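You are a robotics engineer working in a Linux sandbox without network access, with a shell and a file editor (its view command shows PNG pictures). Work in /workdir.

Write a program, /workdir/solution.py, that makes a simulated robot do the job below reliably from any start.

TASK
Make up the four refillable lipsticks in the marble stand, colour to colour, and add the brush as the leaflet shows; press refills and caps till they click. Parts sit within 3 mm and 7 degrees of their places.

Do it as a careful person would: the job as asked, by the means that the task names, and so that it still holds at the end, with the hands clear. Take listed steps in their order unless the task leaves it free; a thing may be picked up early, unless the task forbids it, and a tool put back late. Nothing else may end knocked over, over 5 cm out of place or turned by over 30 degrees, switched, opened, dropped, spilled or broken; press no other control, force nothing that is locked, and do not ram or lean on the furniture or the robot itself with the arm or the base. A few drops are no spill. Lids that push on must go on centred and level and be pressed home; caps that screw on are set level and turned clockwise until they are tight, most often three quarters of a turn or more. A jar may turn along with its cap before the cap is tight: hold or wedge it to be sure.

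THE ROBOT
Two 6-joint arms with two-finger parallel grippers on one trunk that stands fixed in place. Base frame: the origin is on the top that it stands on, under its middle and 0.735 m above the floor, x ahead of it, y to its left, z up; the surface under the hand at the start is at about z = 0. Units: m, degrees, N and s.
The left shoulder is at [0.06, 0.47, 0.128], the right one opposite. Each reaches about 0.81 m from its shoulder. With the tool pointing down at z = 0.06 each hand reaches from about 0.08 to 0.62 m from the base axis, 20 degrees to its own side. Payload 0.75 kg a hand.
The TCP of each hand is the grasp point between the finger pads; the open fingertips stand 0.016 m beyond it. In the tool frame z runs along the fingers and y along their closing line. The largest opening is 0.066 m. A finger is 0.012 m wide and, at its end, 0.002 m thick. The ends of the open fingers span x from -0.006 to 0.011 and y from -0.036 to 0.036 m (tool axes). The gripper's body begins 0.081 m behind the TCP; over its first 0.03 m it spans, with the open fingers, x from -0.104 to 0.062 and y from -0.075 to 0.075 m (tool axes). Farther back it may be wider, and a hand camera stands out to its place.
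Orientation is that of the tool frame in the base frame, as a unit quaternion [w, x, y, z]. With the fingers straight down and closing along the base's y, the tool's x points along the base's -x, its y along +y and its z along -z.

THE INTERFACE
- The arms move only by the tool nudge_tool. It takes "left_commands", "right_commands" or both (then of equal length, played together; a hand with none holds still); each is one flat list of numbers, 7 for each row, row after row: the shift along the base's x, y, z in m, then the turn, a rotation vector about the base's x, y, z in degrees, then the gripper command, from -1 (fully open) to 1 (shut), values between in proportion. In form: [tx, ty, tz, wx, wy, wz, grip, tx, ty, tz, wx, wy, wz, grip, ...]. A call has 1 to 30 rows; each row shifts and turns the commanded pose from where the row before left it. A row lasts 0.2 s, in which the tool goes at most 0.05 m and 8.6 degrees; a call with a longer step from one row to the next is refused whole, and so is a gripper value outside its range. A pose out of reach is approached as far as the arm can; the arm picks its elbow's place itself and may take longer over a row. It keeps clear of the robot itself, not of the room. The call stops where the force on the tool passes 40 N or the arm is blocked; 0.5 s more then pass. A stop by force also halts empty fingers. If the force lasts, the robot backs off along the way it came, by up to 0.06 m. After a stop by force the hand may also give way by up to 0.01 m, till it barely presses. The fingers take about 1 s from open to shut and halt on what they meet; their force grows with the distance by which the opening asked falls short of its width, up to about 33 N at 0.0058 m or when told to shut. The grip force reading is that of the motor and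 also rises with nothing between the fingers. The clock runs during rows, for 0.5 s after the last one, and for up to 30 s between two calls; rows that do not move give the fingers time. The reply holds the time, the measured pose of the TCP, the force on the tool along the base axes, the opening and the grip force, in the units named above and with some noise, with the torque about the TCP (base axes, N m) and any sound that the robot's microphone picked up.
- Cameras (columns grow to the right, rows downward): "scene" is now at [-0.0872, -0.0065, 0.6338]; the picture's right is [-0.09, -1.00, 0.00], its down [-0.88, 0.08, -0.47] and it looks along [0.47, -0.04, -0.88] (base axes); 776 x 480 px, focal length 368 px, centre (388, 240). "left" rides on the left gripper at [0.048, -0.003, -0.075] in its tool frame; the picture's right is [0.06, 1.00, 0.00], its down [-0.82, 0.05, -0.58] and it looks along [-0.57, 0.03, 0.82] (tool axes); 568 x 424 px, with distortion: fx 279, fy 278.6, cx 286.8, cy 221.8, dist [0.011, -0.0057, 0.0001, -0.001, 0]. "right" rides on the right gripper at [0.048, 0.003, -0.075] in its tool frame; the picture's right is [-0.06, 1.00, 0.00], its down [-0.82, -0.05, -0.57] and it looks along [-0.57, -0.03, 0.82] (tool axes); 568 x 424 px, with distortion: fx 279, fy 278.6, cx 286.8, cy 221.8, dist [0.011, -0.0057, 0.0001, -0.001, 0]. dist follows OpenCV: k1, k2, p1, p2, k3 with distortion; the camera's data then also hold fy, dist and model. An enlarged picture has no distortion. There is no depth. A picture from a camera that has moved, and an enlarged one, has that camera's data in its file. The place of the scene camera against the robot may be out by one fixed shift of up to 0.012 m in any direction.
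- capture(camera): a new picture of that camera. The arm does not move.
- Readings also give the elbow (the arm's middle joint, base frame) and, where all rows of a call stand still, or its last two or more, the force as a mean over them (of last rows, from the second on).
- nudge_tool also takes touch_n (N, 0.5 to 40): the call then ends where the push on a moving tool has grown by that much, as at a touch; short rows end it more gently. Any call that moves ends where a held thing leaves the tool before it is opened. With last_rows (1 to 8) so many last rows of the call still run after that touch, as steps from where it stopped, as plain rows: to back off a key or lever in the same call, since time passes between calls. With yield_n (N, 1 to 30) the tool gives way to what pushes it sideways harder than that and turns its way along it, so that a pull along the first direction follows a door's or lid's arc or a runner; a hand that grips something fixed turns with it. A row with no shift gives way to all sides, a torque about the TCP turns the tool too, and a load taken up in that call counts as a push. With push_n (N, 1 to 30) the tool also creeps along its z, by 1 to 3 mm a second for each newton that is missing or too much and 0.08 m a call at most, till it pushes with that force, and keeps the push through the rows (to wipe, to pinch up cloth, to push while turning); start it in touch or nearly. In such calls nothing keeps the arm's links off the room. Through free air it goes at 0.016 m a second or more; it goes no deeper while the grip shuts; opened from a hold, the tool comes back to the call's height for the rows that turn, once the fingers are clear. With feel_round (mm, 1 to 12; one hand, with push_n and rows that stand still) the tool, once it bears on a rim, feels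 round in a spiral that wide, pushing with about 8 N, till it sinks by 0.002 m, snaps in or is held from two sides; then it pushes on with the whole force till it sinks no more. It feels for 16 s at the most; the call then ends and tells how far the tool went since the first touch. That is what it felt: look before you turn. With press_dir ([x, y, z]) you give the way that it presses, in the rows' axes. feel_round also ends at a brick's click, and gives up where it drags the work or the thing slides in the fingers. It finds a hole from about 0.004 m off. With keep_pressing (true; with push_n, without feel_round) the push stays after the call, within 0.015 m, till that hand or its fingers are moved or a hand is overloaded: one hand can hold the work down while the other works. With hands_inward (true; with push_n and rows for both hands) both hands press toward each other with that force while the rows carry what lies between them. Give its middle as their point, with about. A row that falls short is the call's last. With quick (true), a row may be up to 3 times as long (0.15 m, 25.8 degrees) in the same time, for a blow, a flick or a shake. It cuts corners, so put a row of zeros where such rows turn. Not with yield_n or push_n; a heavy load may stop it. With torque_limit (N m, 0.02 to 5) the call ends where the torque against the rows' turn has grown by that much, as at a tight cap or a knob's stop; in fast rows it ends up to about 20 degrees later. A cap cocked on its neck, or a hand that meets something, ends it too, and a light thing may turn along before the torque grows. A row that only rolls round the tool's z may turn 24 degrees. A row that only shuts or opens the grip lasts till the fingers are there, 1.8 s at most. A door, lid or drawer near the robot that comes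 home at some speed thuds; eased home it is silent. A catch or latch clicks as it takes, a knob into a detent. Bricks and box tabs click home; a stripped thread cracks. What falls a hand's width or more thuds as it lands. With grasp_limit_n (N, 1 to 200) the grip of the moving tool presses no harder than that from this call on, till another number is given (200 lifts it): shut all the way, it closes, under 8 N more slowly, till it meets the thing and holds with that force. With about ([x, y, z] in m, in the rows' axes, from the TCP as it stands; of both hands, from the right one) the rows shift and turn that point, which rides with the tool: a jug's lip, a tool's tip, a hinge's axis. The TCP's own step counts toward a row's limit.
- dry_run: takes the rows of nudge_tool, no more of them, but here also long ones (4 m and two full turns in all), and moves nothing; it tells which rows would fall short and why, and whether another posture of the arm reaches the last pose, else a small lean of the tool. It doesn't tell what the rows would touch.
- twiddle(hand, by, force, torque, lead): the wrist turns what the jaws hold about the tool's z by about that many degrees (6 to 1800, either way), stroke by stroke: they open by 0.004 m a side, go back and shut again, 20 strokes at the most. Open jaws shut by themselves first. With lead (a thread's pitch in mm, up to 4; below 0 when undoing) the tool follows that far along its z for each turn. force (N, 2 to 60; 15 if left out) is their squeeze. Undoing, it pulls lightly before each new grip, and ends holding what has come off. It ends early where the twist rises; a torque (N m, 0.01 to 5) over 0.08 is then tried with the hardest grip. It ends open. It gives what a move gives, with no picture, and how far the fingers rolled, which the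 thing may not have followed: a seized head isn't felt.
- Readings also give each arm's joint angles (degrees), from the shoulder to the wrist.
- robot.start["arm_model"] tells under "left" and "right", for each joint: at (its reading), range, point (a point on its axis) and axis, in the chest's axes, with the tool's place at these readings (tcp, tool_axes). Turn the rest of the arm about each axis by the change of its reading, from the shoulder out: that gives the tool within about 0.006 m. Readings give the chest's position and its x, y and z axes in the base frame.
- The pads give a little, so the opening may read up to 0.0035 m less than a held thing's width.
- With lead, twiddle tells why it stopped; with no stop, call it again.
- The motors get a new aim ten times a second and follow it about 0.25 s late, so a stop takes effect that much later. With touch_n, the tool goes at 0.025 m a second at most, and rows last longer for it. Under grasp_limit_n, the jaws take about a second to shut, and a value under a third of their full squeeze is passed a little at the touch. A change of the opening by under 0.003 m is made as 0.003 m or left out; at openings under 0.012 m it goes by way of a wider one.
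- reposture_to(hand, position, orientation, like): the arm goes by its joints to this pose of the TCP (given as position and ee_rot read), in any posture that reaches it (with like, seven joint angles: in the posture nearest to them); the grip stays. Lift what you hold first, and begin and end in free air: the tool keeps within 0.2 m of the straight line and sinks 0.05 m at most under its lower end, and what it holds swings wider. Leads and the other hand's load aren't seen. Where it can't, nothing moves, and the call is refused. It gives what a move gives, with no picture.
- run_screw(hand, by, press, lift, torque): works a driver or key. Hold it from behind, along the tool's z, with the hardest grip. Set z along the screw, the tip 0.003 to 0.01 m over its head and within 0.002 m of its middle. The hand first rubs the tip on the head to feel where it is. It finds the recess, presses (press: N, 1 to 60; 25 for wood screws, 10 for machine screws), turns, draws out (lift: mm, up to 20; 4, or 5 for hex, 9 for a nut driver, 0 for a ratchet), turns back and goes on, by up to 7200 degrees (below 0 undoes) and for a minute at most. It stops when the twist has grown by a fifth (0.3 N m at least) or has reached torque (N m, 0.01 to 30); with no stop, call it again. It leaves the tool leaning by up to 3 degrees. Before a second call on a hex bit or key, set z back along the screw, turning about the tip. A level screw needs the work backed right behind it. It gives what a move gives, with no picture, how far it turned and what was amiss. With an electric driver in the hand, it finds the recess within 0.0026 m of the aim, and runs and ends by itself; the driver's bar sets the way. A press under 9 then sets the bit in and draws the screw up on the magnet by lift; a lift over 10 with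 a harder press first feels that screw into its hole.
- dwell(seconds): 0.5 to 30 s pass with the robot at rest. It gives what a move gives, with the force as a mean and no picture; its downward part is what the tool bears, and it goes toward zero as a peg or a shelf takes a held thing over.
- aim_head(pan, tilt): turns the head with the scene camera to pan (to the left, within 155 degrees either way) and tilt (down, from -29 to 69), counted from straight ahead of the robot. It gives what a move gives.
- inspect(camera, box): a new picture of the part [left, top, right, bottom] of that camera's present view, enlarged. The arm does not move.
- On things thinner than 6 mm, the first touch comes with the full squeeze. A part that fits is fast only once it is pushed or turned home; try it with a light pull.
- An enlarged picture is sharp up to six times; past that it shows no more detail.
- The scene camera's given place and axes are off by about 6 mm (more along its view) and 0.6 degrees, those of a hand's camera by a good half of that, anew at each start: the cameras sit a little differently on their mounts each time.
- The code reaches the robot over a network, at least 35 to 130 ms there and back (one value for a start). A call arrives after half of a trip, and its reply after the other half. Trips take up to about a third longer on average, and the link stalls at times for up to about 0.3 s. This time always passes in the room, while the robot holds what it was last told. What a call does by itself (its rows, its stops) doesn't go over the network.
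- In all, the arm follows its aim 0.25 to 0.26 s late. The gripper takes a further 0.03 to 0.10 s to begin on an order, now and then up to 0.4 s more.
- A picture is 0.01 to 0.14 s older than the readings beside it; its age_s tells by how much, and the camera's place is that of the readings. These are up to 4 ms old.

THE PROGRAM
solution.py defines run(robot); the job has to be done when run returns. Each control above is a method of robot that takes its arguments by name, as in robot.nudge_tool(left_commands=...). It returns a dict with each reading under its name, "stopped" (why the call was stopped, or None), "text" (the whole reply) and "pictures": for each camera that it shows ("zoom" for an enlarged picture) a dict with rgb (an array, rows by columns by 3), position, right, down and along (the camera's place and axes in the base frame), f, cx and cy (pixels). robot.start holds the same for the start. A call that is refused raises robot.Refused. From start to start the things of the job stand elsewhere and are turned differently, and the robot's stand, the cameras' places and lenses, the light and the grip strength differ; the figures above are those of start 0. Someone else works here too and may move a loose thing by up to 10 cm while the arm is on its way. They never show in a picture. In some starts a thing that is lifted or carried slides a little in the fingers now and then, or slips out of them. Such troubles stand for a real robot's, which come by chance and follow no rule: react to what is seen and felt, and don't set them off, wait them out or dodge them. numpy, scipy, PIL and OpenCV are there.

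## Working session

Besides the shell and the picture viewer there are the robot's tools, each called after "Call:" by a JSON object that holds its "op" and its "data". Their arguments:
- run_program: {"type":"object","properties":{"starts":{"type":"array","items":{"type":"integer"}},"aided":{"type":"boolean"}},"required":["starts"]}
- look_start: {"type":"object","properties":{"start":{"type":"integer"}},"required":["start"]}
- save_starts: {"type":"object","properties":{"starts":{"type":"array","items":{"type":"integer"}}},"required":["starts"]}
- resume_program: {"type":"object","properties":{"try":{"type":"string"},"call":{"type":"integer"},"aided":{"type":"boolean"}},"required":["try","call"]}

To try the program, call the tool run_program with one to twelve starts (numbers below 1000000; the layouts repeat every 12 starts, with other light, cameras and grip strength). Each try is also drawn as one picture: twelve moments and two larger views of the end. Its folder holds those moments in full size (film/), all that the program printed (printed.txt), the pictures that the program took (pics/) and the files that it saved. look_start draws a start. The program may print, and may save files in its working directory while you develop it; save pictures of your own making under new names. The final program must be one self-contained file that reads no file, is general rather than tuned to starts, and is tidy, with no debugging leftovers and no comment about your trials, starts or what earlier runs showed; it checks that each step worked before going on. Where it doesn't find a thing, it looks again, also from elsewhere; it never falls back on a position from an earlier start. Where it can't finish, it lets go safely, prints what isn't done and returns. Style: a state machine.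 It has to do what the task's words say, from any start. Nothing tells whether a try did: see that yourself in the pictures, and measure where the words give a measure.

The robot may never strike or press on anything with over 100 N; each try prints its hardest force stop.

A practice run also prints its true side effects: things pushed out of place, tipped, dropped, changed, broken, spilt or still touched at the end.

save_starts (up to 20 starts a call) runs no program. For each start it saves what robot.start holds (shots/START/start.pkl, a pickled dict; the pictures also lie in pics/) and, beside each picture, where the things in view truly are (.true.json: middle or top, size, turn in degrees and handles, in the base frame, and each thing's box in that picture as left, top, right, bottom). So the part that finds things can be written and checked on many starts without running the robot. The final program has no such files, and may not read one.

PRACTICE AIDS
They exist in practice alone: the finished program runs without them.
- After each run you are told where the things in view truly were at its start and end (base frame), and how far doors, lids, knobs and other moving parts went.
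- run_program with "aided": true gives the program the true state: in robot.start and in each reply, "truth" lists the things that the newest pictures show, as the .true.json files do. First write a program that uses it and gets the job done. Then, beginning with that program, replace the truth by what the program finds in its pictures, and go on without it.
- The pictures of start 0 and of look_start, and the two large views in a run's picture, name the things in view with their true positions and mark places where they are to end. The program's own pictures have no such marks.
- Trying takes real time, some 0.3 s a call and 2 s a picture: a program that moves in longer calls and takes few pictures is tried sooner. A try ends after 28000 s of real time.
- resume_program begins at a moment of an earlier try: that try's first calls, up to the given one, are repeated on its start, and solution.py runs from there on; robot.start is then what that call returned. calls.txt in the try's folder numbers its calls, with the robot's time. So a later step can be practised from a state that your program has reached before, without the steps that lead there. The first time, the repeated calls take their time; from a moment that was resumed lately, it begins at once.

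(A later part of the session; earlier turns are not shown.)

```bash
cd /workdir && cat src/arm.py src/plan.py src/table.py
```

```text
# ---------------------------------------------------------------- arms

class Upset(Exception):
    """A move ended early, or the part has left the fingers."""


class Chain:
    """The kinematics of one arm."""

    def __init__(self, model, chest):
        self.used = [i for i, (low, high) in enumerate(model["range"]) if high > low]
        self.zero, self.limits = (np.radians(model[key])[self.used] for key in ("at", "range"))
        self.points, self.axes = np.array(model["point"])[self.used] + chest, unit(model["axis"])[self.used]
        self.tool = pose(Rotation.from_matrix(np.transpose(model["tool_axes"])).as_matrix(), model["tcp"] + chest)

    def forward(self, q):
        """The tool's pose, its Jacobian and the joints' places."""
        T, points, axes = np.eye(4), [], []
        for R, point, axis in zip(rot(self.axes * (q - self.zero)[:, None]), self.points, self.axes):
            points.append(apply(T, point))
            axes.append(T[:3, :3] @ axis)
            T = T @ pose(R, point - R @ point)
        T, points, axes = T @ self.tool, np.array(points), np.array(axes)
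        return T, np.c_[np.cross(axes, T[:3, 3] - points), axes].T, points

    def mended(self, bend, q, T):
        """This chain with its joints bent by these angles, then shifted and its tool turned to have pose T at q."""
        other = copy.copy(self)
        other.zero = self.zero - bend
        now = other.forward(q)[0]
        other.points = self.points + T[:3, 3] - now[:3, 3]
        other.tool = shift(T[:3, 3] - now[:3, 3]) @ self.tool @ pose(now[:3, :3].T @ T[:3, :3], 0)
        return other

    def solve(self, goal, q):
        """The joint angles near q that come closest to the goal."""
        for _ in range(40):
            T, J, _ = self.forward(q)
            error = twist(goal, T)
            if np.abs(error).max() < 1e-6:
                break
            step = np.linalg.solve(J.T @ J + 1e-6 * np.eye(6), J.T @ error)
            q = q + step * min(1, 0.4 / np.abs(step).max())
        return q

    def posture(self, goal):
        """The elbow-up, unflipped posture for the goal, and how far it is from any joint's limit."""
        q = self.zero.copy()
        q[0] += self.axes[0, 2] * wrap(heading(goal[:3, 3] - self.points[0]) - heading(self.tool[:3, 3] - self.points[0]))
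        q[1:5] = np.radians([15, 90, 0, 75])
        T = self.forward(q)[0]
        upright = swing(goal[:3, 2], T[:3, 2]) @ goal[:3, :3]
        q[5] += rotvec(upright @ T[:3, :3].T) @ T[:3, 2] * np.sign(self.axes[5] @ self.tool[:3, 2])
        q = wrap(self.solve(goal, q))
        if np.abs(twist(goal, self.forward(q)[0])).max() > 1e-3:
            return q, -np.pi
        return q, min((q - self.limits[:, 0]).min(), (self.limits[:, 1] - q).min(), q[4] - 10 * DEG)


class Hand:
    """One arm with its gripper and camera. Readings and commands go by the arm's given model; all other poses are
    true ones, and go by a chain that is mended from what the camera sees."""

    widest = 66 * MM
    ignored = np.array([0.06, 0.1, 0.1, 0.08, 0.08, 0.5]) * DEG
    drift = np.diag([0.1 * DEG] * 6 + [0.5 * MM] * 3) ** 2
    noise = np.diag([1.5 * MM] * 3 + [0.5 * DEG] * 3) ** 2

    def __init__(self, robot, name):
        self.robot, self.name = robot, name
        self.chain = self.model = Chain(robot.start["arm_model"][name], np.array(robot.start["chest position"]))
        self.fault = np.zeros(9)                              # the errors of the joints' readings, and a shift
        self.doubt = np.diag(np.r_[np.array([1.2, 1, 1, 4, 2, 2]) * DEG, np.array([15, 15, 2]) * MM]) ** 2
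        self.friction = np.array([0.62, 1.35, 0.85, 0.2, 0.1, 0.35]) * DEG
        self.way, self.grip, self.white = np.zeros(6), -1.0, np.ones(3)
        self.calibrated = self.clicked = False
        self.least_gap = -np.inf                              # a narrower opening means that the load is lost
        self.lag = self.last_lag = 0.0                        # how far the tool has fallen short of sinking as asked
        self.read(robot.start)
        self.lens = View(robot.start["pictures"][name])
        self.mount = inv(self.lens.given) @ self.reading

    def read(self, reply):
        w, x, y, z = reply[self.name + "_ee_rot"]
        self.reading = pose(Rotation.from_quat([x, y, z, w]).as_matrix(), reply[self.name + "_position"])
        self.q = self.model.solve(self.reading, np.radians(reply[self.name + "_joint angles"])[self.model.used])
        self.gap, self.force = reply[self.name + "_finger_gap"], np.array(reply[self.name + "_force"])
        self.clicked |= any(line.startswith("heard") and ("snap" in line or "click" in line)
                            for line in reply["text"].splitlines())
        self.reply = reply

    @property
    def tool(self):
        return self.chain.forward(self.q)[0]

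    @property
    def camera(self):
        return self.tool @ inv(self.mount)

    def locate(self, camera):
        """Learn the readings' errors (by a Kalman filter) from this true pose of the camera, and mend the chain."""
        tool = camera @ self.mount
        T, J, _ = self.model.forward(self.q + self.fault[:6])
        H = np.c_[J, np.eye(6, 3)]
        gain = self.doubt @ H.T @ np.linalg.inv(H @ self.doubt @ H.T + self.noise)
        self.fault += gain @ twist(tool, shift(self.fault[6:]) @ T)
        self.doubt += self.drift - gain @ H @ self.doubt
        self.chain = self.model.mended(self.fault[:6], self.q, tool)

    def look(self, box=(0, 0, 568, 424)):
        self.view = View(self.robot.inspect(camera=self.name, box=list(box))["pictures"]["zoom"], self.white)
        return self.view

    def send(self, steps, **options):
        numbers = [float(v) for step in steps for v in (*step[:3], *step[3:] / DEG, self.grip)]
        self.read(self.robot.nudge_tool(**{self.name + "_commands": numbers}, **options))
        if self.gap < self.least_gap:
            raise Upset("the part has left the fingers")

    def play(self, steps, rests=2):
        """Send rows of shifts and turns, then rest."""
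        steps = [*steps, *np.zeros((rests, 6))]
        for first in range(0, len(steps), 30):
            self.send(steps[first:first + 30])
            if self.reply["stopped"]:
                self.way = np.zeros(6)
                raise Upset(self.reply["stopped"])

    def slack(self, q):
        """How far each joint's command must change before the joint turns round; the shoulder's grows with reach."""
        reach = norm((self.chain.forward(q)[0][:3, 3] - self.chain.points[0])[:2])
        return self.friction * [1, np.clip(reach / 0.47, 0.5, 1.3), 1, 1, 1, 1]

    def follow(self, postures, rests=2):
        """Run through the postures, taking up the friction's slack wherever a joint turns round."""
        slack, last = self.slack(postures[-1]), self.q
        self.lag = self.last_lag = 0.0
        aims = [self.model.forward(last + self.way * slack / 2)[0]]
        for q in postures:
            moves = np.abs(q - last) > self.ignored * (self.way * (q - last) <= 0)
            self.way, last = np.where(moves, np.sign(q - last), self.way), np.where(moves, q, last)
            aims.append(self.model.forward(last + self.way * slack / 2)[0])
        steps = []
        for step in map(twist, aims[1:], aims):
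            count = int(max(norm(step[:3]) / 0.048, norm(step[3:]) / (8.3 * DEG))) + 1
            steps += [step / count] * count
        self.play(steps, rests)

    def path(self, goal, stride=0.03, bow=np.zeros(3)):
        """Postures that take the TCP to the goal along a straight line, or along one bowed out by this much."""
        start, q = self.tool, self.q
        change = twist(goal, start)
        near = norm(change[3:]) < 0.3 and norm(change[:3]) < 0.1
        end = self.chain.solve(goal, q) if near else self.chain.posture(goal)[0]
        count = int(max((norm(change[:3]) + 2 * norm(bow)) / stride, np.abs(end - q).max() / (7 * DEG))) + 1
        postures = []
        for share in np.arange(1, count + 1) / count:
            between = q + share * (end - q)
            place = start[:3, 3] + share * change[:3] + 4 * share * (1 - share) * bow
            postures.append(self.chain.solve(pose(self.chain.forward(between)[0][:3, :3], place), between))
        return postures

    def move(self, goal, stride=0.03):
        self.follow(self.path(goal, stride))

    def correct(self, goal):
        """One small step onto the goal. How far the joints fall short of it tells their friction better."""
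        before, way = self.q, self.way
        wanted = self.chain.solve(goal, before)
        self.follow([wanted], rests=1)
        turned = (self.way * way < 0) & (np.abs(wanted - before) < 1.5 * DEG)
        short = np.clip((wanted - self.q) * self.way, -0.3 * DEG, 0.3 * DEG)
        self.friction[:3] = np.clip(self.friction + 0.3 * short * turned, 0.3 * DEG, 2 * DEG)[:3]

    def settle(self, goal, within, tries):
        """Correct the pose till the TCP is within this distance of its place, or the hand bears on something.
        Returns the distance that is left."""
        for _ in range(tries):
            close = norm(twist(goal, self.tool)[:3] * [1, 1, 0.6]) < within
            if close and angle(goal[:3, 2], self.tool[:3, 2]) < DEG or self.force[2] > 12:
                break
            self.correct(goal)
        return norm(twist(goal, self.tool)[:3])

    def sink(self, depth):
        """Ask the tool straight down. The wrist goes on only as the arm follows, so that a blocked tool doesn't stray."""
        height, lag = self.tool[2, 3], self.lag
        step = self.chain.solve(shift(-depth * Z) @ self.tool, self.q) - self.q
        step[3:] *= 1 - self.last_lag / depth
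        self.follow([self.q + step])
        self.last_lag = min(max(depth - height + self.tool[2, 3], -lag), depth)
        self.lag = lag + self.last_lag

    def ease(self):
        """Take back what the arm was asked to sink beyond what stopped it."""
        q = self.chain.solve(shift(self.lag * Z) @ self.tool, self.q)
        self.play([twist(self.model.forward(np.r_[q[:3], self.q[3:]])[0], self.reading) / 4] * 4)
        self.lag = self.last_lag = 0.0

    def feel_round(self, force):
        """Bear down with this force and feel round in a small spiral for the opening."""
        down = -self.reading[:3, :3] @ self.tool[2, :3]
        self.send(np.zeros((3, 6)), push_n=force, feel_round=4, press_dir=[float(v) for v in down])
        self.way, self.lag, self.last_lag = np.zeros(6), 0.0, 0.0

    def open(self, gap):
        self.grip, self.least_gap = float(np.clip(1 - 2 * gap / self.widest, -1, 1)), -np.inf
        self.play([], rests=3)

    def shut(self):
        self.grip = 1.0
        self.play([], rests=3)


# ---------------------------------------------------------------- parts, and room for the hands

DOWN = np.diag([-1.0, 1.0, -1.0])
FLOOR, RESTS = 4 * MM, 12 * MM                                # the trays' floor, and the rests that the brush lies on
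FAR, NEAR = shift(-62 * MM * Z), shift(-32 * MM * Z)          # from a grasp to where the part is looked at
SPARE = np.array([(0, 115, 0), (-60, 115, 0), (60, 115, 0)]) * MM - STAND.height * Z      # bare table, from the stand
MOST_TRIES = 12                                               # for one part
HOPELESS = 45                                                 # the cost above which no plan is tried
Kind = namedtuple("Kind", "grip side_grip mouths home clicks")
KINDS = {                                                     # grips from the foot; mouths and home over the stand's top
    "case": Kind(33 * MM, 20 * MM, (0,), -12 * MM, False),
    "refill": Kind(41 * MM, 33 * MM, (18 * MM,), 2 * MM, True),
    "cap": Kind(38 * MM, 30 * MM, (58 * MM, 45 * MM), 18 * MM, True),
    "brush": Kind(80 * MM, 57 * MM, (0,), -20 * MM, False),
}
GRIPPER = np.array([*itertools.product((-22, 22), range(-75, 76, 25), (-81, -111)),
                    *itertools.product((-104, -80, -52), (-25, 0, 25), (-81, -111)),
                    *itertools.product((42, 60), (-22, 0, 22), (-72, -111))]) * MM


class Part:
    def __init__(self, kind, socket, below=None):
        self.kind, self.socket, self.below = KINDS[kind], socket, below
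        self.is_brush = kind == "brush"
        self.name = kind if self.is_brush else f"{COLOURS[socket]} {kind}"
        self.shape = shape_of(kind, socket)
        self.marker = GOLD if self.is_brush else socket       # the material that it is looked for by
        self.width = 2 * self.shape.radius
        self.opening = self.width + 18 * MM                   # of the fingers on their way to it
        self.pose = None                                      # where it rests, while that is known
        self.unsure = False                                   # how it rests there is only guessed
        self.in_the_way = False                               # it has to go before another part can be gripped
        self.seated = self.clicked = self.done = False
        self.tries = self.presses = 0
        self.empty_places, self.bad_poses = [], []           # where it wasn't found; tool poses that came to nothing

    @property
    def middle(self):
        return apply(self.pose, self.shape.middle)

    @property
    def hull(self):
        return apply(self.pose, self.shape.hull)

    @property
    def tilt(self):
        return angle(self.pose[:3, 2], Z)

    @property
    def lies(self):
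        return 45 < self.tilt / DEG < 135

    def place(self, stand, height=None):
        """Its pose on its socket's axis: at home, or with its foot at this height."""
        return stand @ shift(STAND.sockets[self.socket] + (self.kind.home if height is None else height) * Z)

    def seat(self, stand):
        """Note that it stands in its seat. If it has to click, it is done once it has, or has been pressed three times."""
        self.seated, self.pose = True, self.place(stand)
        self.done = self.clicked or self.presses > 2 or not self.kind.clicks

    def mistrust(self, T):
        """The cost of a tool pose for being like those that came to nothing."""
        return 3 * sum(norm(twist(T, bad) * [30, 30, 30, 2, 2, 2]) < 1 for bad in self.bad_poses)

    def turned(self, turn):
        return nudged(self.pose, np.r_[0, 0, 0, turn * Z], self.middle)

    def guesses(self):
        """Its present pose, with some doubt about its heading if it lies."""
        return [self.turned(turn * DEG) for turn in ((0, -4, 4, -8, 8) if self.lies else (0,))]

    def shift_to(self, P):
        """Take over the place of pose P, and its heading if the part lies, but keep the tilt."""
        turn = self.lies * (heading(P[:3, 2]) - heading(self.pose[:3, 2]))
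        self.pose = shift(apply(P, self.shape.middle) - self.middle) @ self.turned(turn)

    def hold(self, lean, shallow=False):
        """Its pose in the tool's frame, with the hand leaning from its axis by so many degrees about the closing line.
        A shallow hold keeps the fingertips off the floor that it lies on."""
        R, height, bite = DOWN @ rot(Y * lean * DEG), self.kind.grip, 2 * MM * X
        if abs(lean) > 35:
            height = self.shape.length / 2 + (self.kind.side_grip - self.shape.length / 2) * np.cos(lean * DEG) / 0.73
            bite = np.array([3.5, 0, 8]) * MM + shallow * (10.5 * MM - self.shape.radius) / abs(np.sin(lean * DEG)) * Z
        return inv(pose(R, height * Z - R @ bite))

    def holds(self):
        """The holds that suit the way it rests, each with its cost."""
        tilt = self.tilt / DEG
        sideways = (55, 60, 90, -90) if self.is_brush else (43, 50, 60, -60, 75, -75, 90, -90)
        leans = ((0, -7, 7, -14, 14) if tilt < 25 else (0, -14, 14, -28, 28, 43) if tilt < 60
                 else sideways if tilt < 125 else (137, -137, 150, -150, 166, -166))
        for lean in leans:
            for shallow in (False, True)[:1 + (tilt >= 60 and self.shape.radius < 10 * MM)]:
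                yield min((lean / 30) ** 2, 1 + abs(lean) / 100) + shallow, self.hold(lean, shallow)


class Solid:
    """A block that stands on the origin of its frame, with rounded upright edges; a cylinder if it has no sides."""

    def __init__(self, T, height, rounding=0.0, half=(0, 0)):
        self.back, self.height, self.rounding, self.half = inv(T), height, rounding, half

    def distance(self, points):
        p = apply(self.back, points)
        beyond = np.abs(p[..., :2]) - self.half
        side = np.linalg.norm(np.maximum(beyond, 0), axis=-1) + np.minimum(beyond.max(-1), 0) - self.rounding
        up = np.maximum(-p[..., 2], p[..., 2] - self.height)
        return np.hypot(np.maximum(side, 0), np.maximum(up, 0)) + np.minimum(np.maximum(side, up), 0)


def shortfall(value, worst, fine):
    """A cost that grows from 0 at the fine value to 1 at the worst, and steeply beyond."""
    lack = max(fine - value, 0) / (fine - worst)
    return lack ** 2 + 20 * max(lack - 1, 0)


def crowding(T, gap, solids):
    """The cost of having the hand at this pose among the solids."""
    fingers, body = apply(T, np.vstack(Fingers(gap).wedges)), apply(T, GRIPPER)
    return sum(shortfall(solid.distance(fingers).min(), MM, 10 * MM)
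               + shortfall(solid.distance(body).min(), 8 * MM, 30 * MM) for solid in solids)


def strain(hand, T):
    """The cost of reaching this pose: joints near their limits, or an elbow too straight to be steered finely."""
    q, margin = hand.chain.posture(T)
    return shortfall(margin, 5 * DEG, 25 * DEG) + shortfall(q[2], 38 * DEG, 62 * DEG) + (q[5] / 6) ** 2


# ---------------------------------------------------------------- what is known of the table

class Table:
    """The stand, the leaflet's easel and the parts, and the plans for moving a hand among them."""

    def __init__(self, hands):
        self.hands, self.stand, self.easel = hands, None, None
        self.due = []                                         # the parts of the leaflet's present step that are left
        self.parts, below = [], [None] * 4
        for kind, sockets in (("case", (3, 2, 1, 0)), ("refill", (0, 1, 2, 3)), ("cap", (3, 2, 1, 0))):
            for socket in sockets:
                below[socket] = Part(kind, socket, below[socket])
                self.parts.append(below[socket])
        self.parts.append(Part("brush", 4))

    def placed(self):
        return [part for part in self.parts if part.pose is not None]

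    def move_stand(self, stand):
        self.stand = pose(rot(Z * heading(stand[:3, 0])), [*stand[:2, 3], STAND.height])
        for part in self.parts:
            if part.seated:
                part.pose = part.place(self.stand)

    def on_stand(self, place):
        return (np.abs(apply(inv(self.stand), place)[:2]) < STAND.half_size).all()

    def is_free(self, place, room=0.0):
        """Whether a place is neither within this room of a known part nor part of the leaflet's pictures."""
        back, side, _ = (-1, 0, 0) if self.easel is None else apply(inv(self.easel), place)
        return (back < -0.01 or abs(side) > 0.22 + 0.5 * back) and all(
            Solid(part.pose, part.shape.length, part.shape.radius).distance(place) > room for part in self.placed())

    def erase(self, view, camera, margin, also=(), but=None):
        """Take the colours of the labels and of the known parts out of a picture, and there also these others."""
        for colour, label in enumerate(STAND.labels):
            corners = label + np.array(list(itertools.product((-1, 1), (-1, 1), (0,)))) * [*STAND.label_half, 0]
            view.erase(apply(inv(camera) @ self.stand, corners), [colour, *also], margin)
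        for part in self.placed():
            if part is not but:
                view.erase(apply(inv(camera), part.hull), [part.marker, GOLD, *also], margin)

    def solids(self, but=None, floor=0.0):
        """Everything that a hand must keep clear of."""
        solids = [Solid(shift((floor - 1) * Z), 1, 2), Solid(pose(rot(-14 * DEG * Y), 0), 0.7, 0.055)]
        solids += [Solid(shift(hand.chain.points[0] * [1, 1, 0]), 0.2, 0.06) for hand in self.hands]
        if self.stand is not None:
            solids.append(Solid(self.stand @ shift(-STAND.height * Z), STAND.height, half=STAND.half_size))
        if self.easel is not None:
            solids.append(Solid(self.easel @ pose(rot(30 * DEG * Y), 0) @ shift(0.04 * X), 0.31, half=(0.05, 0.215)))
        return solids + [Solid(part.pose, part.shape.length, part.shape.radius) for part in self.placed() if part is not but]

    def raised(self, T, load=None):
        """The pose over T at which the hand, and its load (points in the tool's frame), clear every part."""
        top = max([part.hull[:, 2].max() for part in self.placed()] + [0.05])
        points = np.vstack([GRIPPER, Fingers.middle] + ([] if load is None else [load]))
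        return shift(max(top + 0.02 - apply(T, points)[:, 2].min(), 0) * Z) @ T

    def blockers(self, hand, tool, gap, load=None):
        """What hides the stand from the hand's camera at this pose of the tool, in the camera's frame."""
        bodies = Fingers(gap).hulls + ([] if load is None else [load])
        bodies += [apply(inv(tool), part.hull) for part in self.placed() if self.on_stand(part.middle)]
        return [apply(hand.mount, points) for points in bodies]

    def best_pick(self, hand, part, P, held):
        """The cheapest way to take the part from pose P into this hold: its cost and the tool's pose. The hand may
        roll about a lying part, with one fingertip on the floor, so that the other wedges in beside an obstacle."""
        floor, upright, options = min(FLOOR, apply(P, part.shape.hull)[:, 2].min()), abs(P[2, 2]) > 0.7, []
        for spin in range(0, 360, 20) if upright else (0, 180, 22, -22, 158, -158):
            T, rolled = P @ spun(spin) @ inv(held), not upright and spin % 180 > 0
            solids = self.solids(part, floor - 4 * MM * rolled)
            cost = 2 * rolled + part.mistrust(T) + sum(crowding(way, part.opening, solids) for way in (T, T @ FAR))
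            options.append((cost if cost > HOPELESS else cost + strain(hand, T) + strain(hand, self.raised(T @ FAR)), T))
        return cheapest(options)

    def best_drops(self, hand, part, held, poses):
        """The twelve cheapest of these poses to bring the held part to, as costs and poses."""
        solids, options = self.solids(part), []
        for P in poses:
            T = P @ inv(held)
            cost = part.mistrust(T) + sum(crowding(way, part.width + 10 * MM, solids) for way in (T, T @ FAR))
            cost += sum(shortfall(solid.distance(apply(P, part.shape.hull)).min(), 2 * MM, 15 * MM)
                        for solid in solids[1:] if not self.on_stand(P[:3, 3]))
            if cost < HOPELESS:
                cost += strain(hand, T) + strain(hand, self.raised(T, apply(held, part.shape.hull)))
            options.append((cost, P))
        return sorted(options, key=lambda option: option[0])[:12]

    def stand_shown(self, hand, part, held, P):
        """How many of the stand's edge points the hand's camera sees well with the part over its seat P."""
        tool = shift((part.kind.mouths[0] - part.kind.home + 4 * MM) * Z) @ P @ inv(held)
        stand = hand.mount @ inv(tool) @ self.stand
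        hand.lens.hide(self.blockers(hand, tool, part.width, apply(held, part.shape.hull)))
        eye = inv(stand)[:3, 3]
        return hand.lens.shows(apply(stand, STAND.edges(eye)[:, :3])).sum() * ramp(eye[2], 45 * MM, 30 * MM)

    def best_use(self, hand, part, held):
        """Where the part is best taken in this hold: home, or to bare table to be gripped better, standing, lying or,
        if it is upside down, so tilted that it topples. Returns the cost, its pose there, and whether that is home."""
        seats = [part.place(self.stand) @ spun(spin) for spin in range(0, 360, 15) if part in self.due]
        best = cheapest([(np.inf, None, False)] + [(cost + shortfall(self.stand_shown(hand, part, held, P), 40, 200), P, True)
                                                   for cost, P in self.best_drops(hand, part, held, seats)])
        spots = [shift(spot) @ spun(spin) for spot in apply(self.stand, SPARE) for spin in range(0, 360, 30)]
        if best[0] > 5 and not part.is_brush:
            cost, P = self.best_drops(hand, part, held, spots)[0]
            best = cheapest([best, (cost + 5, P, False)])
        if best[0] > 9:
            inverted, regrip = held[2, 2] > 0.5, part.hold(55 if part.is_brush else 43, part.shape.radius < 10 * MM)
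            lying = [spot @ way for spot in spots for way in resting(part.shape, 120 if inverted else 90)]
            best = cheapest([best] + [(cost + 9 + (0 if inverted else self.best_pick(hand, part, P, regrip)[0]), P, False)
                                      for cost, P in self.best_drops(hand, part, held, lying)])
        return best

    def best_grip(self, part):
        """The cost of the best way to pick the part up, the hand for it, and the tool's pose in the part's frame."""
        best = (np.inf, None, None)
        for hand in self.hands:
            if norm((part.middle - hand.chain.points[0])[:2]) < 0.68:
                for cost, held in part.holds():
                    if cost < best[0]:
                        pick, T = self.best_pick(hand, part, part.pose, held)
                        if cost + pick < min(best[0], HOPELESS):
                            use = 0 if part.seated else self.best_use(hand, part, held)[0]
                            best = cheapest([best, (cost + pick + use, hand, inv(part.pose) @ T)])
        return best

    def hindrance(self, part, cost):
        """The loose neighbour that makes gripping the part cost this much, or None."""
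        loose = [(Solid(other.pose, other.shape.length, other.shape.radius).distance(part.hull).min(), other)
                 for other in self.placed() if other is not part and not other.seated and other.tries < MOST_TRIES - 4]
        other = cheapest([(50 * MM, None)] + loose)[1]
        if other is None or cost > HOPELESS:
            return other
        kept, other.pose = other.pose, None
        saved, other.pose = cost - self.best_grip(part)[0], kept
        return other if saved > 6 else None

    def best_lookout(self, part):
        """The hand that looks down on a part most easily, a long one lying across its picture, and its pose for that."""
        solids, over = self.solids(), shift(part.middle + (0.06 + 0.5 * part.shape.length) * Z)
        poses = [self.raised(over @ spun(spin) @ pose(DOWN, 0)) for spin in range(0, 360, 30)]
        return cheapest((crowding(T, hand.widest, solids) + strain(hand, T) + norm(part.middle - hand.chain.points[0])
                         + 2 * part.is_brush * (T[:3, 0] @ part.pose[:3, 2]) ** 2, hand, T)
                        for hand in self.hands for T in poses)[1:]
```

```bash
cd /workdir && sed -n 1,300p src/job.py
```

```text
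# ---------------------------------------------------------------- the job

class Job:
    """A state machine: each state is a method that returns the next one, or None at the end."""

    most_entries, most_upsets = 7, 20
    hardest_press = 33

    def __init__(self, robot):
        self.robot = robot
        self.table = Table([Hand(robot, name) for name in ("left", "right")])
        self.hand = self.part = None                          # the hand at work, and the part that it works on
        self.grip = self.held = None                          # the tool in the part's frame as planned; the part in the tool's
        self.target = self.facing = None                      # the part's next pose, and the tool's orientation for that
        self.idle = 0.0                                       # the force reading with nothing touched
        self.surveys = self.upsets = self.entries = self.inspections = 0
        self.felt = False

    def run(self):
        state = self.prepare
        while state:
            log(self, state.__name__)  #DEV
            try:
                state = state()
            except (Upset, self.robot.Refused) as upset:
                log(self, 'UPSET', upset)  #DEV
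                print(f"{state.__name__}: {upset}")
                self.upsets += 1
                state = self.recover if self.upsets < self.most_upsets + 3 else None
        self.report()

    def report(self):
        parts = self.table.parts
        left = [part.name for part in parts if not part.done]
        silent = [part.name for part in parts if part.done and part.kind.clicks and not part.clicked]
        if left:
            print("Not done: " + ", ".join(left))
        if silent:
            print("In place and pressed, but no click was heard: " + ", ".join(silent))
        if not left and not silent:
            print("All four lipsticks are made up and the brush is in place.")

    # ------------------------------------------------------------ moving

    def load(self):
        return None if self.held is None else apply(self.held, self.part.shape.hull)

    def travel(self, goal):
        """Rise over everything, and cross to above the goal by the roomiest way."""
        hand = self.hand
        up, over = self.table.raised(hand.tool, self.load()), self.table.raised(goal, self.load())
        if up[2, 3] > hand.tool[2, 3] + 3 * MM:
            hand.move(up)
        solids, best = self.table.solids(), (np.inf, None)
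        for bow in (0 * X, 0.04 * X, 0.04 * Z, -0.04 * X, 0.08 * X, 0.06 * (X + Z)):
            path = hand.path(over, bow=bow)
            cost = max(crowding(hand.chain.forward(q)[0], hand.gap, solids)
                       + shortfall(q[2], 20 * DEG, 35 * DEG) for q in path) + norm(bow)
            best = cheapest([best, (cost, path)])
            if cost < 0.15:
                break
        log(self, 'travel', 'cost %.2f' % best[0], bow)  #DEV
        hand.follow(best[1])

    def park(self):
        """Take the working hand to its side of the table, out of every camera's way."""
        if self.hand:
            self.travel(pose(DOWN, [0.24, 0.4 * np.sign(self.hand.chain.points[0, 1]), 0.22]))

    def take_up(self, hand):
        if hand is not self.hand:
            self.park()
            self.hand = hand

    def goal(self, height):
        """The tool's pose that holds the part upright over its socket, with its foot at this height."""
        R = swing(self.facing @ self.held[:3, 2], Z) @ self.facing
        return pose(R, self.part.place(self.table.stand, height)[:3, 3] - R @ self.held[:3, 3])

    def foot(self):
        """The held part's foot, from the middle of its socket."""
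        return apply(self.hand.tool, self.held[:3, 3]) - self.part.place(self.table.stand, 0)[:3, 3]

    def push(self, depth):
        """Ask the hand down by this much. Returns the force that it then meets."""
        hand = self.hand
        hand.sink(depth)
        self.idle = min(self.idle, hand.force[2])
        log(self, 'push', self.foot() / MM, hand.force, '%.1f' % (hand.force[2] - self.idle), 'lag %.1f' % (hand.lag / MM), hand.clicked)  #DEV
        return hand.force[2] - self.idle

    def let_go(self):
        self.hand.open(self.part.width + 10 * MM)
        self.held = None
        self.hand.move(self.hand.tool @ shift(-40 * MM * Z), stride=10 * MM)

    # ------------------------------------------------------------ looking

    def look(self, around=None, reach=None):
        """A picture from the working hand's camera: all of it, or the part within this reach of a place."""
        hand, box = self.hand, np.array([0, 0, 568, 424])
        if around is not None:
            middle = apply(inv(hand.camera), around)
            half = np.clip(reach * hand.lens.f / middle[2] / 212, 0.2, 1) * box[2:] / 2
            centre = np.clip(hand.lens.project(middle), half, box[2:] - half)
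            box = np.r_[centre - half, centre + half]
        view = hand.look([int(v) for v in box])
        view.hide(apply(hand.mount, hull) for hull in Fingers(hand.gap + 2 * MM).hulls)
        return view

    def see_stand(self, view):
        """Correct the hand's readings by the stand, or the stand's place if that has changed. Tells if it was found."""
        hand, table, fingers = self.hand, self.table, view.hidden
        view.hide(table.blockers(hand, hand.tool, hand.gap + 2 * MM, self.load()))
        T, score = find_stand(view, inv(hand.camera) @ table.stand, 40 * MM, 0.7 if hand.calibrated else 5)
        log(self, 'stand', '%.2f' % score, view=view, T=T)  #DEV
        view.hidden = fingers
        if score < 0.35:
            return False
        seen, near = hand.camera @ T, apply(inv(table.stand), hand.tool[:3, 3]) * [1, 1, 0]
        if hand.calibrated and (norm((apply(seen, near) - apply(table.stand, near))[:2]) > 15 * MM
                                or angle(seen[:3, 0] * [1, 1, 0], table.stand[:3, 0]) > 7 * DEG):
            log(self, 'STAND MOVED', twist(seen, table.stand) / U)  #DEV
            table.move_stand(seen)
        log(self, 'off', twist(table.stand @ inv(T) @ hand.mount, hand.tool) / U)  #DEV
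        hand.locate(table.stand @ inv(T))
        return True

    def see_held(self, view, measured=False):
        """Measure how the part sits in the fingers, where it may have slid or swung. A hold that was measured before
        is kept unless another fits clearly better: a socket's rim can pass for the foot. Tells if the part was found."""
        hand, shape = self.hand, self.part.shape
        before = hand.mount @ self.held
        share, T = find_held(view, shape, hand.mount, before)
        if measured:
            kept = view.fit(shape, before, (3, 2.5), trust(0.15, 0.1))[1]
            log(self, 'same', '%.2f %.2f' % (kept, share), twist(inv(hand.mount) @ T, self.held) / U)  #DEV
            if kept > max(share - (0.25 if self.part.is_brush else 0.12), 0.5):
                share, T = kept, before
        log(self, 'held', '%.2f' % share, twist(inv(hand.mount) @ T, self.held) / U, view=view, T=T)  #DEV
        if share > 0.4:
            self.held = inv(hand.mount) @ T
        return share > 0.4

    def see_seated(self, view, camera, part):
        """Whether the part stands in its seat."""
        ground, home = view.ground, part.place(self.table.stand)
        view.ground = inv(camera) @ part.place(self.table.stand, 0 if part.below is None else KINDS["refill"].mouths[0])
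        score, P = refine(view, camera, part.shape, home, 1.5, 3)
        miss = apply(P, part.shape.middle) - apply(home, part.shape.middle)
        log(self, 'check', part.name, '%.2f' % score, twist(P, home) / U, view=view, T=inv(camera) @ P)  #DEV
        view.ground = ground
        return (score > 0.45 and norm(miss[:2]) < 2.5 * MM + 0.03 * part.shape.length and miss[2] < 4 * MM
                and angle(P[:3, 2], Z) < 7 * DEG)

    def see_loose(self, view, radius, least):
        """Follow the part to where the hand's camera shows it. Tells if it is there, and no other of its colour."""
        part, camera = self.part, self.hand.camera
        score, P = sight(view, camera, part.shape, part.guesses(), radius, 1.5 if part.lies else 5)
        log(self, 'part', '%.2f' % score, twist(P, part.pose) / U, view=view, T=inv(camera) @ P)  #DEV
        rivals = [other.shape for other in self.table.parts if other.marker == part.marker and other is not part
                  and not other.seated and score < 0.6 and part.tilt < 5 * DEG]
        if score < least or any(sight(view, camera, shape, [P], 15 * MM, 5)[0] > score + 0.12 for shape in rivals):
            return False
        part.shift_to(P)
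        return True

    def stranger_near(self, view, camera):
        """Whether a part that wasn't there before stands close to the wanted one."""
        self.table.erase(view, camera, 9 * MM, also=range(4))
        near = [norm((place - self.part.middle)[:2]) for colour in range(4) for place in spots_of(view, camera, colour, 90)]
        if min(near + [1]) < 0.08: log(self, 'strangers', np.array(near) / MM)  #DEV
        return min(near + [1]) < 55 * MM

    def overview(self, attempt):
        """The table as the head's camera sees it, with that camera's pose corrected by the stand; None without it."""
        self.park()
        pan, tilt = ((0, 67), (12, 60), (-12, 69), (35, 62), (-35, 62))[attempt]
        self.robot.aim_head(pan=pan, tilt=tilt)
        picture = stitch([self.robot.inspect(camera="scene", box=[left, top, left + 323, top + 200])["pictures"]["zoom"]
                          for top in (40, 238) for left in (66, 387)])
        view = View(picture)
        view.hide(apply(inv(view.given), part.hull) for part in self.table.parts if part.seated)
        stand = spot_stand(view, view.given, self.table.stand)
        log(self, 'overview', stand is not None and np.r_[stand[:3, 3] / MM, heading(stand[:3, 0]) / DEG])  #DEV
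        if stand is None:
            return None, None
        self.table.move_stand(stand)
        return View(picture, marble_white(view, inv(view.given) @ stand)), shift((STAND.height - stand[2, 3]) * Z) @ view.given

    def seek(self, view, camera, as_laid_out):
        """Look for the missing parts wherever colours are left over, either resting as they were laid out or in any
        way. The best fits go first."""
        table, found = self.table, []
        table.erase(view, camera, 1.5 * MM)
        for part in table.parts:
            for place in spots_of(view, camera, part.marker) if part.pose is None else []:
                if table.is_free(place):
                    floor = STAND.height if table.on_stand(place) else RESTS if as_laid_out and part.is_brush else FLOOR
                    ways = [np.eye(4)] if as_laid_out and not part.is_brush else attitudes(part.shape)
                    score, P = sight(view, camera, part.shape, laid(camera, part.shape, place, floor, ways),
                                     0.35 * part.shape.length + 10 * MM, 1)
                    found.append((score * 0.6 ** sum(norm((place - empty)[:2]) < 0.03 for empty in part.empty_places), P, part))
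        for score, P, part in sorted(found, key=lambda fit: -fit[0]):
            if (score > (0.45 if as_laid_out else 0.2) and part.pose is None
                    and table.is_free(apply(P, part.shape.middle), 0.7 * part.shape.radius)):
                part.pose, part.unsure = levelled(P), self.surveys > 0 or not as_laid_out
                log(self, 'found', part.name, '%.2f' % score, part.middle / MM, P[:3, 2], as_laid_out)  #DEV

    # ------------------------------------------------------------ states

    def prepare(self):
        """Draw both hands back to their sides, and measure where their fingers are in their cameras."""
        for hand in self.table.hands:
            self.hand = hand
            hand.move(pose(DOWN, [0.22, hand.tool[1, 3], 0.24]))
            self.park()
            for turn in (0, 30, -30, 60):
                if turn:
                    hand.move(pose(rot(Z * turn * DEG) @ DOWN, hand.tool[:3, 3]))
                mount, share = find_fingers(hand.look((130, 100, 430, 324)), hand.mount, hand.gap)
                log(self, 'fingers', '%.2f' % share, twist(mount, hand.mount) / U)  #DEV
                if share > 0.7:
                    hand.mount = mount
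                    break
        return self.survey

    def survey(self):
        """Find the stand, the leaflet and every loose part with the head's camera."""
        table = self.table
        unchecked = [part for part in table.placed() if not part.seated and not part.unsure]
        for attempt in range(5):
            view, camera = self.overview(attempt)
            if view is None:
                continue
            if table.easel is None:
                table.easel = spot_easel(view, camera)
            while unchecked:
                part = unchecked.pop()
                score, P = sight(view, camera, part.shape, part.guesses(), 15 * MM, 1)
                part.shift_to(P)
                if score < 0.45:
                    part.pose = None
                    log(self, 'gone', part.name, '%.2f' % score)  #DEV
            self.seek(view, camera, True)
            if self.surveys > 0 or attempt > 0:
                self.seek(view, camera, False)
            if len(table.placed()) == len(table.parts) or self.part and self.part.pose is not None:
                break
        self.surveys += 1
        return self.finish if table.stand is None else self.choose

    def choose(self):
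        """Take the next part of the leaflet's order, or a loose one that is in its way, and plan how to pick it up."""
        table = self.table
        if not all(hand.calibrated for hand in table.hands):
            return self.calibrate
        left = [part for part in table.parts if not part.done and part.tries < MOST_TRIES]
        ready = [part for part in left if part.below is None or part.below.done]
        if not ready:
            return self.inspect
        table.due = [part for part in ready if part.kind is ready[0].kind]
        part = self.part = next((part for part in left if part.in_the_way), ready[0])
        if part.pose is None:
            part.tries, part.in_the_way = part.tries + 2, False
            return self.survey
        if part.unsure:
            hand, self.target = table.best_lookout(part)
        else:
            part.tries, part.in_the_way = part.tries + 1, False
            cost, hand, self.grip = table.best_grip(part)
            log(self, 'plan', part.name, 'cost %.2f' % cost, hand and hand.name, hand and 'lean %.0f' % (angle(self.grip[:3, 2], -Z) / DEG))  #DEV
            neighbour = cost > 9 and part.tries < MOST_TRIES - 5 and table.hindrance(part, cost)
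            if neighbour:
                neighbour.in_the_way = True
                return self.choose
            if cost > HOPELESS:
                part.unsure, part.tries = True, part.tries + 1
                return self.choose
        self.take_up(hand)
        return self.examine if part.unsure else self.approach

    def calibrate(self):
        """Show the stand to a hand's camera, which tells where the hand truly is."""
        hand, stand = [hand for hand in self.table.hands if not hand.calibrated][-1], self.table.stand
        self.take_up(hand)
        for height in (0.1, 0.14, 0.08):
            self.travel(pose(rot(Z * np.pi / 2) @ stand[:3, :3] @ DOWN, stand[:3, 3] + height * Z))
            view = self.look()
            if self.see_stand(view):
                hand.white, hand.calibrated = marble_white(view, inv(hand.camera) @ stand), True
                return self.choose
        raise Upset(f"the {hand.name} hand's camera doesn't find the stand")

    def examine(self):
        """Look down on the part with the hand's camera, to learn how it rests."""
        hand, part, table = self.hand, self.part, self.table
        on_stand, shape = table.on_stand(part.middle), part.shape
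```

```bash
cd /workdir && sed -n 300,560p src/job.py; cat src/devlog.py
```

```text
        on_stand, shape = table.on_stand(part.middle), part.shape
        hand.open(hand.widest)
        self.travel(self.target)
        if on_stand:
            self.see_stand(self.look())
        view = self.look(part.middle, 0.5 * shape.length + 30 * MM)
        part.unsure, part.seated = False, on_stand and self.see_seated(view, hand.camera, part)
        if part.seated:
            part.seat(table.stand)
            return self.choose
        if on_stand:
            view.ground = inv(hand.camera) @ table.stand
        guesses = laid(hand.camera, shape, part.middle, STAND.height if on_stand else FLOOR, attitudes(shape))
        score, P = sight(view, hand.camera, shape, guesses, 25 * MM, 6)
        log(self, 'resting', part.name, '%.2f' % score, apply(P, shape.middle) / MM, P[:3, 2], (apply(P, shape.middle) - part.middle) / MM, view=view, T=inv(hand.camera) @ P)  #DEV
        if score < 0.6 or on_stand:
            score, P = likeliest([(score + 0.06, P), discern(view, hand.camera, shape, part.middle)])
            log(self, 'examined', part.name, '%.2f' % score, apply(P, shape.middle) / MM, P[:3, 2], (apply(P, shape.middle) - part.middle) / MM, view=view, T=inv(hand.camera) @ P)  #DEV
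        if score < 0.45:
            part.empty_places.append(part.middle)
            part.pose, part.tries = None, part.tries + 1
            return self.survey
        sunk = min(apply(P, shape.hull)[:, 2].min(), 0)
        part.pose, part.clicked, part.presses = shift(-sunk * Z) @ levelled(P), False, 0
        part.opening = part.width + (9 if part.lies else 18) * MM
        return self.choose

    def approach(self):
        """Close in on the part along the fingers, looking twice on the way."""
        hand, part = self.hand, self.part
        hand.open(part.opening)
        self.travel(part.pose @ self.grip @ FAR)
        for back, radius, least in ((FAR, 22 * MM, 0.4), (NEAR, 7 * MM, 0.3)):
            hand.move(part.pose @ self.grip @ back, stride=15 * MM)
            view, before = self.look(), part.pose
            if not (self.see_stand(view) if part.seated else self.see_loose(view, radius, least)):
                part.pose, part.unsure = (before, True) if part.seated else (None, False)
                return self.survey
            if back is FAR and part.tries == 1:
                found, part.pose = part.pose, before
                if self.stranger_near(view, shift(before[:3, 3] - found[:3, 3]) @ hand.camera):
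                    return self.survey
                part.pose = found
        return self.grasp

    def grasp(self):
        """Put the fingers round the part, shut them, and feel that it is between them."""
        hand, part = self.hand, self.part
        goal = part.pose @ self.grip
        part.bad_poses.append(goal)
        hand.move(goal @ shift(-3 * MM * Z), stride=6 * MM)
        if hand.settle(goal, 1.5 * MM, 4) > 6 * MM:
            raise Upset("the fingers don't get round the part")
        log(self, 'at', twist(hand.tool, goal) / U)  #DEV
        self.idle, held = hand.force[2], inv(hand.tool) @ part.pose
        hand.shut()
        log(self, 'shut', '%.1f' % (hand.gap / MM), hand.reply[hand.name + '_gripper_force'])  #DEV
        if not -4 * MM < hand.gap - part.width < 2 * MM:
            raise Upset("the part is not between the fingers")
        part.bad_poses.pop()
        held = pose(swing(held[:3, 2], held[:3, 2] * [1, 0, 1]) @ held[:3, :3], held[:3, 3] * [1, 0, 1])
        self.held, hand.least_gap = held @ spun(heading(held[1, :3]) / DEG - 90), part.shape.radius
        hand.clicked, self.entries = False, 0
        return self.press if part.seated else self.carry

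    def carry(self):
        """Lift the part, see how it is held, and take it over its socket, or to bare table if that hold won't do."""
        hand, part = self.hand, self.part
        part.pose, part.seated = None, False
        hand.move(shift(12 * MM * Z) @ hand.tool, stride=6 * MM)
        hand.move(self.table.raised(hand.tool, self.load()))
        self.see_held(self.look())
        cost, self.target, home = self.table.best_use(hand, part, self.held)
        self.facing = (self.target @ inv(self.held))[:3, :3]
        log(self, 'use', 'cost %.2f' % cost, home)  #DEV
        if not home:
            return self.set_down
        self.travel(self.goal(part.kind.mouths[0] + 20 * MM))
        log(self, 'over', hand.q / DEG)  #DEV
        return self.align

    def align(self):
        """Bring the part's foot just over its seat, till a picture of both shows it there."""
        hand, mouth = self.hand, self.part.kind.mouths[0]
        for _ in range(6):
            view, before = self.look(), self.foot()
            if not (self.see_held(view, measured=True) and self.see_stand(view)):
                return self.reconsider
            foot, tilt = self.foot(), angle(hand.tool[:3, :3] @ self.held[:3, 2], Z)
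            log(self, 'foot', before / MM, foot / MM, 'tilt %.1f' % (tilt / DEG))  #DEV
            if norm(foot[:2]) < 3 * MM and foot[2] < mouth + 11 * MM and tilt < 2 * DEG:
                return self.aim
            if norm(foot[:2]) > 20 * MM or tilt > 7 * DEG:
                break
            hand.move(self.goal(mouth + 10 * MM), stride=10 * MM)
            hand.settle(self.goal(mouth + 7 * MM), 1.5 * MM, 2)
        return self.withdraw

    def aim(self):
        """Creep down to the seat's mouth, correcting sideways whenever the foot strays from over it."""
        hand, mouth, sinking = self.hand, self.part.kind.mouths[-1], False
        self.idle, self.felt = hand.force[2], False
        for step in range(24):
            foot = self.foot()
            above = foot[2] - mouth
            if norm(foot[:2]) > (0.9 + 0.03 * step + 0.06 * max(above / MM - 5, 0)) * MM and above > -MM:
                hand.correct(self.goal(max(foot[2] - 3 * MM, mouth + 4 * MM)))
                log(self, 'corrected', self.foot() / MM)  #DEV
                sinking = False
            elif sinking and above < 2.5 * MM:
                break
            else:
                sinking = True
                if self.push(np.clip(above - 2 * MM, 1.5 * MM, 7 * MM)) > 8 and hand.lag > 3 * MM and above > 6 * MM:
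                    return self.back_out
        return self.lower

    def lower(self):
        """Let the part down into its seat in short steps."""
        hand, kind = self.hand, self.part.kind
        for _ in range(20):
            left = self.foot()[2] - kind.home
            if left < 4 * MM or hand.clicked:
                return self.press
            inside = self.foot()[2] < kind.mouths[-1] - 4 * MM
            if self.push(np.clip(left - 2 * MM, 3 * MM, (6 if inside else 3.5) * MM)) > 9 or hand.lag > 12 * MM:
                break
        if self.foot()[2] < (kind.mouths[-1] + kind.home) / 2:
            return self.press
        log(self, 'BLOCKED')  #DEV
        return self.back_out if self.felt or self.part.is_brush else self.feel

    def feel(self):
        """The foot bears on a rim: feel round for the opening."""
        hand, height = self.hand, self.foot()[2]
        hand.ease()
        hand.feel_round(9)
        self.felt = True
        log(self, 'felt', self.foot() / MM, hand.force)  #DEV
        return self.lower if self.foot()[2] < height - 1.5 * MM else self.back_out

    def back_out(self):
        """Draw the part out of its seat's mouth."""
        self.hand.ease()
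        self.hand.move(shift((self.part.kind.mouths[0] + 10 * MM - self.foot()[2]) * Z) @ self.hand.tool, stride=5 * MM)
        return self.withdraw

    def withdraw(self):
        """Begin again from well above the stand, or lay the part aside in the end."""
        self.entries += 1
        return self.carry if self.entries < self.most_entries and self.upsets < self.most_upsets else self.lay_aside

    def reconsider(self):
        """The stand or the part wasn't made out: find the stand again with the head's camera, and come back."""
        self.part.bad_poses.append(self.target @ inv(self.held))
        self.overview(self.entries % 5)
        return self.withdraw

    def press(self):
        """Press a refill or cap till it clicks; set a case or the brush on the bottom of its hole."""
        hand, part = self.hand, self.part
        force = hand.force[2] - self.idle
        for _ in range(24):
            if (hand.clicked or force > (self.hardest_press if part.kind.clicks else 5) or hand.force[2] > 35
                    or self.foot()[2] < part.kind.home - 8 * MM):
                break
            force = self.push((3 if force < 25 else 2) * MM)
        log(self, 'pressed', part.name, '%.1f' % force, hand.clicked)  #DEV
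        hand.ease()
        log(self, 'ease', self.foot() / MM, hand.force)  #DEV
        if part.below is not None and force < 5 and not hand.clicked:
            part.below.done, part.below.unsure = False, True
            return self.lay_aside
        return self.release

    def release(self):
        """Let go, draw back, and see that the part stands in its place."""
        hand, part = self.hand, self.part
        part.presses, part.clicked = part.presses + 1, hand.clicked
        part.seat(self.table.stand)
        self.let_go()
        view = self.look()
        self.see_stand(view)
        if not self.see_seated(view, hand.camera, part) and not part.clicked:
            part.done, part.unsure = False, True
        return self.choose

    def lay_aside(self):
        """Plan to put the part down on bare table, so as to take it up afresh."""
        part, table = self.part, self.table
        self.hand.move(table.raised(self.hand.tool, self.load()), stride=10 * MM)
        poses = [shift(spot) @ spun(spin) @ way for spot in apply(table.stand, SPARE) for spin in range(0, 360, 30)
                 for way in resting(part.shape, *((90,) if part.is_brush else (0, 90, 120)))]
        self.target = table.best_drops(self.hand, part, self.held, poses)[0][1]
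        part.pose, part.seated, part.tries = None, False, part.tries + 1
        return self.set_down

    def set_down(self):
        """Lower the part onto the table till it bears on it, and let go."""
        hand, part = self.hand, self.part
        self.travel(self.target @ inv(self.held))
        self.see_held(self.look())
        goal = self.target @ inv(self.held)
        part.bad_poses.append(goal)
        goal = shift(max(10 * MM, 30 * MM - apply(goal, GRIPPER)[:, 2].min()) * Z) @ goal
        hand.move(goal, stride=15 * MM)
        hand.settle(goal, 3 * MM, 2)
        self.idle = hand.force[2]
        for _ in range(12):
            if self.push(3 * MM) > 4 and hand.lag > 3 * MM:
                break
        hand.ease()
        part.bad_poses.pop()
        part.pose, part.unsure = self.target, True
        self.let_go()
        return self.choose

    def recover(self):
        """After a bump or a slip: go on with the part if it is still held, else rise and look for it, first in its
        seat if it was lost over that."""
        hand, part = self.hand, self.part
        if part is None:
            return self.prepare
        if self.held is not None and hand.gap > hand.least_gap:
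            return self.release if hand.clicked or part.seated else self.withdraw
        if self.held is not None:
            over_seat = norm(self.foot()[:2]) < 30 * MM
            part.pose, part.seated, part.done = part.place(self.table.stand) if over_seat else None, False, False
        self.held, hand.least_gap = None, -np.inf
        if hand.grip > 0.99 and hand.gap > MM:
            hand.open(hand.gap + 10 * MM)
        hand.move(hand.tool @ shift(-30 * MM * Z), stride=10 * MM)
        part.unsure = not part.done
        return self.survey if self.upsets < self.most_upsets else self.finish

    def inspect(self):
        """See from the head that the caps and the brush stand in their places; go back to any that doesn't."""
        self.inspections += 1
        view, camera = self.overview(self.inspections - 1)
        doubtful = [part for part in self.table.parts[8:] if part.done and not (view and self.see_seated(view, camera, part))]
        if not doubtful or self.inspections > 2:
            return self.finish
        for part in doubtful:
            part.done, part.unsure = False, True
        return self.choose

    def finish(self):
        self.park()


def run(robot):
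    Job(robot).run()

import pickle, time
np.set_printoptions(precision=1, suppress=True, linewidth=250, formatter={'float_kind': lambda v: '%.1f' % v})
U = np.array([MM, MM, MM, DEG, DEG, DEG])
LOG = open('log.txt', 'w'); RECS = []; T0 = time.time()
def log(job, tag, *things, view=None, T=None):
    hand = job.hand or job.table.hands[0]
    text = '%d %.0f %s %s' % (job.robot.n, job.robot.clock, tag, ' '.join(str(t) for t in things))
    if view is not None:
        RECS.append(dict(tag=tag, n=job.robot.last_pic, hand=hand.name, part=(things[0] if tag == 'check' else job.part and job.part.name), T=T, tool=hand.tool, reading=hand.reading, mount=hand.mount, gap=hand.gap, white=hand.white,
                         held=job.held, stand=job.table.stand, ground=view.ground, hidden=np.packbits(view.hidden), truth=job.robot.truth, text=text,
                         parts=[(p.name, p.pose, p.seated) for p in job.table.parts]))
    LOG.write(text + '\n'); LOG.flush()
class Counted:
    def __init__(self, robot): self.r, self.n, self.start, self.clock, self.last_pic, self.truth = robot, 0, robot.start, 0, 0, None
    def __getattr__(self, name):
        f = getattr(self.r, name)
        if name == 'Refused': return f
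        def call(**k):
            r = f(**k); self.n += 1; self.clock = r.get('clock', self.clock)
            if r.get('pictures'): self.last_pic, self.truth = self.n, r.get('truth')
            heard = [l for l in r['text'].split('\n') if name != 'inspect' and not l.startswith(('clock', 'left_', 'right_', 'chest', 'head ')) and 'allow a turn' not in l and 'stops so far' not in l]
            if r.get('stopped') or heard: LOG.write('%d ! %s %s\n' % (self.n, r.get('stopped'), heard))
            return r
        return call
_run = run
def run(robot):
    try: _run(Counted(robot))
    finally:
        for r in RECS: r['hidden'] = __import__('zlib').compress(r['hidden'].tobytes())
        pickle.dump(RECS, open('recs.pkl', 'wb')); pickle.dump((MOVES, PLAYS), open('moves.pkl', 'wb')); print('real %.0f s' % (time.time() - T0))

MOVES = []
_follow = Hand.follow
def follow(self, postures, **k):
    rec = dict(n=self.robot.n, hand=self.name, q0=self.q, way0=self.way, want=postures[-1], count=len(postures), friction=self.friction.copy(), slack=self.slack(postures[-1]), f0=self.force, path=np.array(postures))
    try: _follow(self, postures, **k)
    finally: MOVES.append(dict(rec, q1=self.q, way1=self.way, f1=self.force, J=self.chain.forward(self.q)[1]))
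Hand.follow = follow
_play = Hand.play
PLAYS = []
def play(self, steps, *a, **k):
    rec = dict(n=self.robot.n, hand=self.name, steps=np.array(steps), q0=self.q, T0=self.reading)
    try: _play(self, steps, *a, **k)
    finally: PLAYS.append(dict(rec, q1=self.q, T1=self.reading, f=self.force, stopped=self.reply['stopped'], gap=self.gap))
Hand.play = play
```

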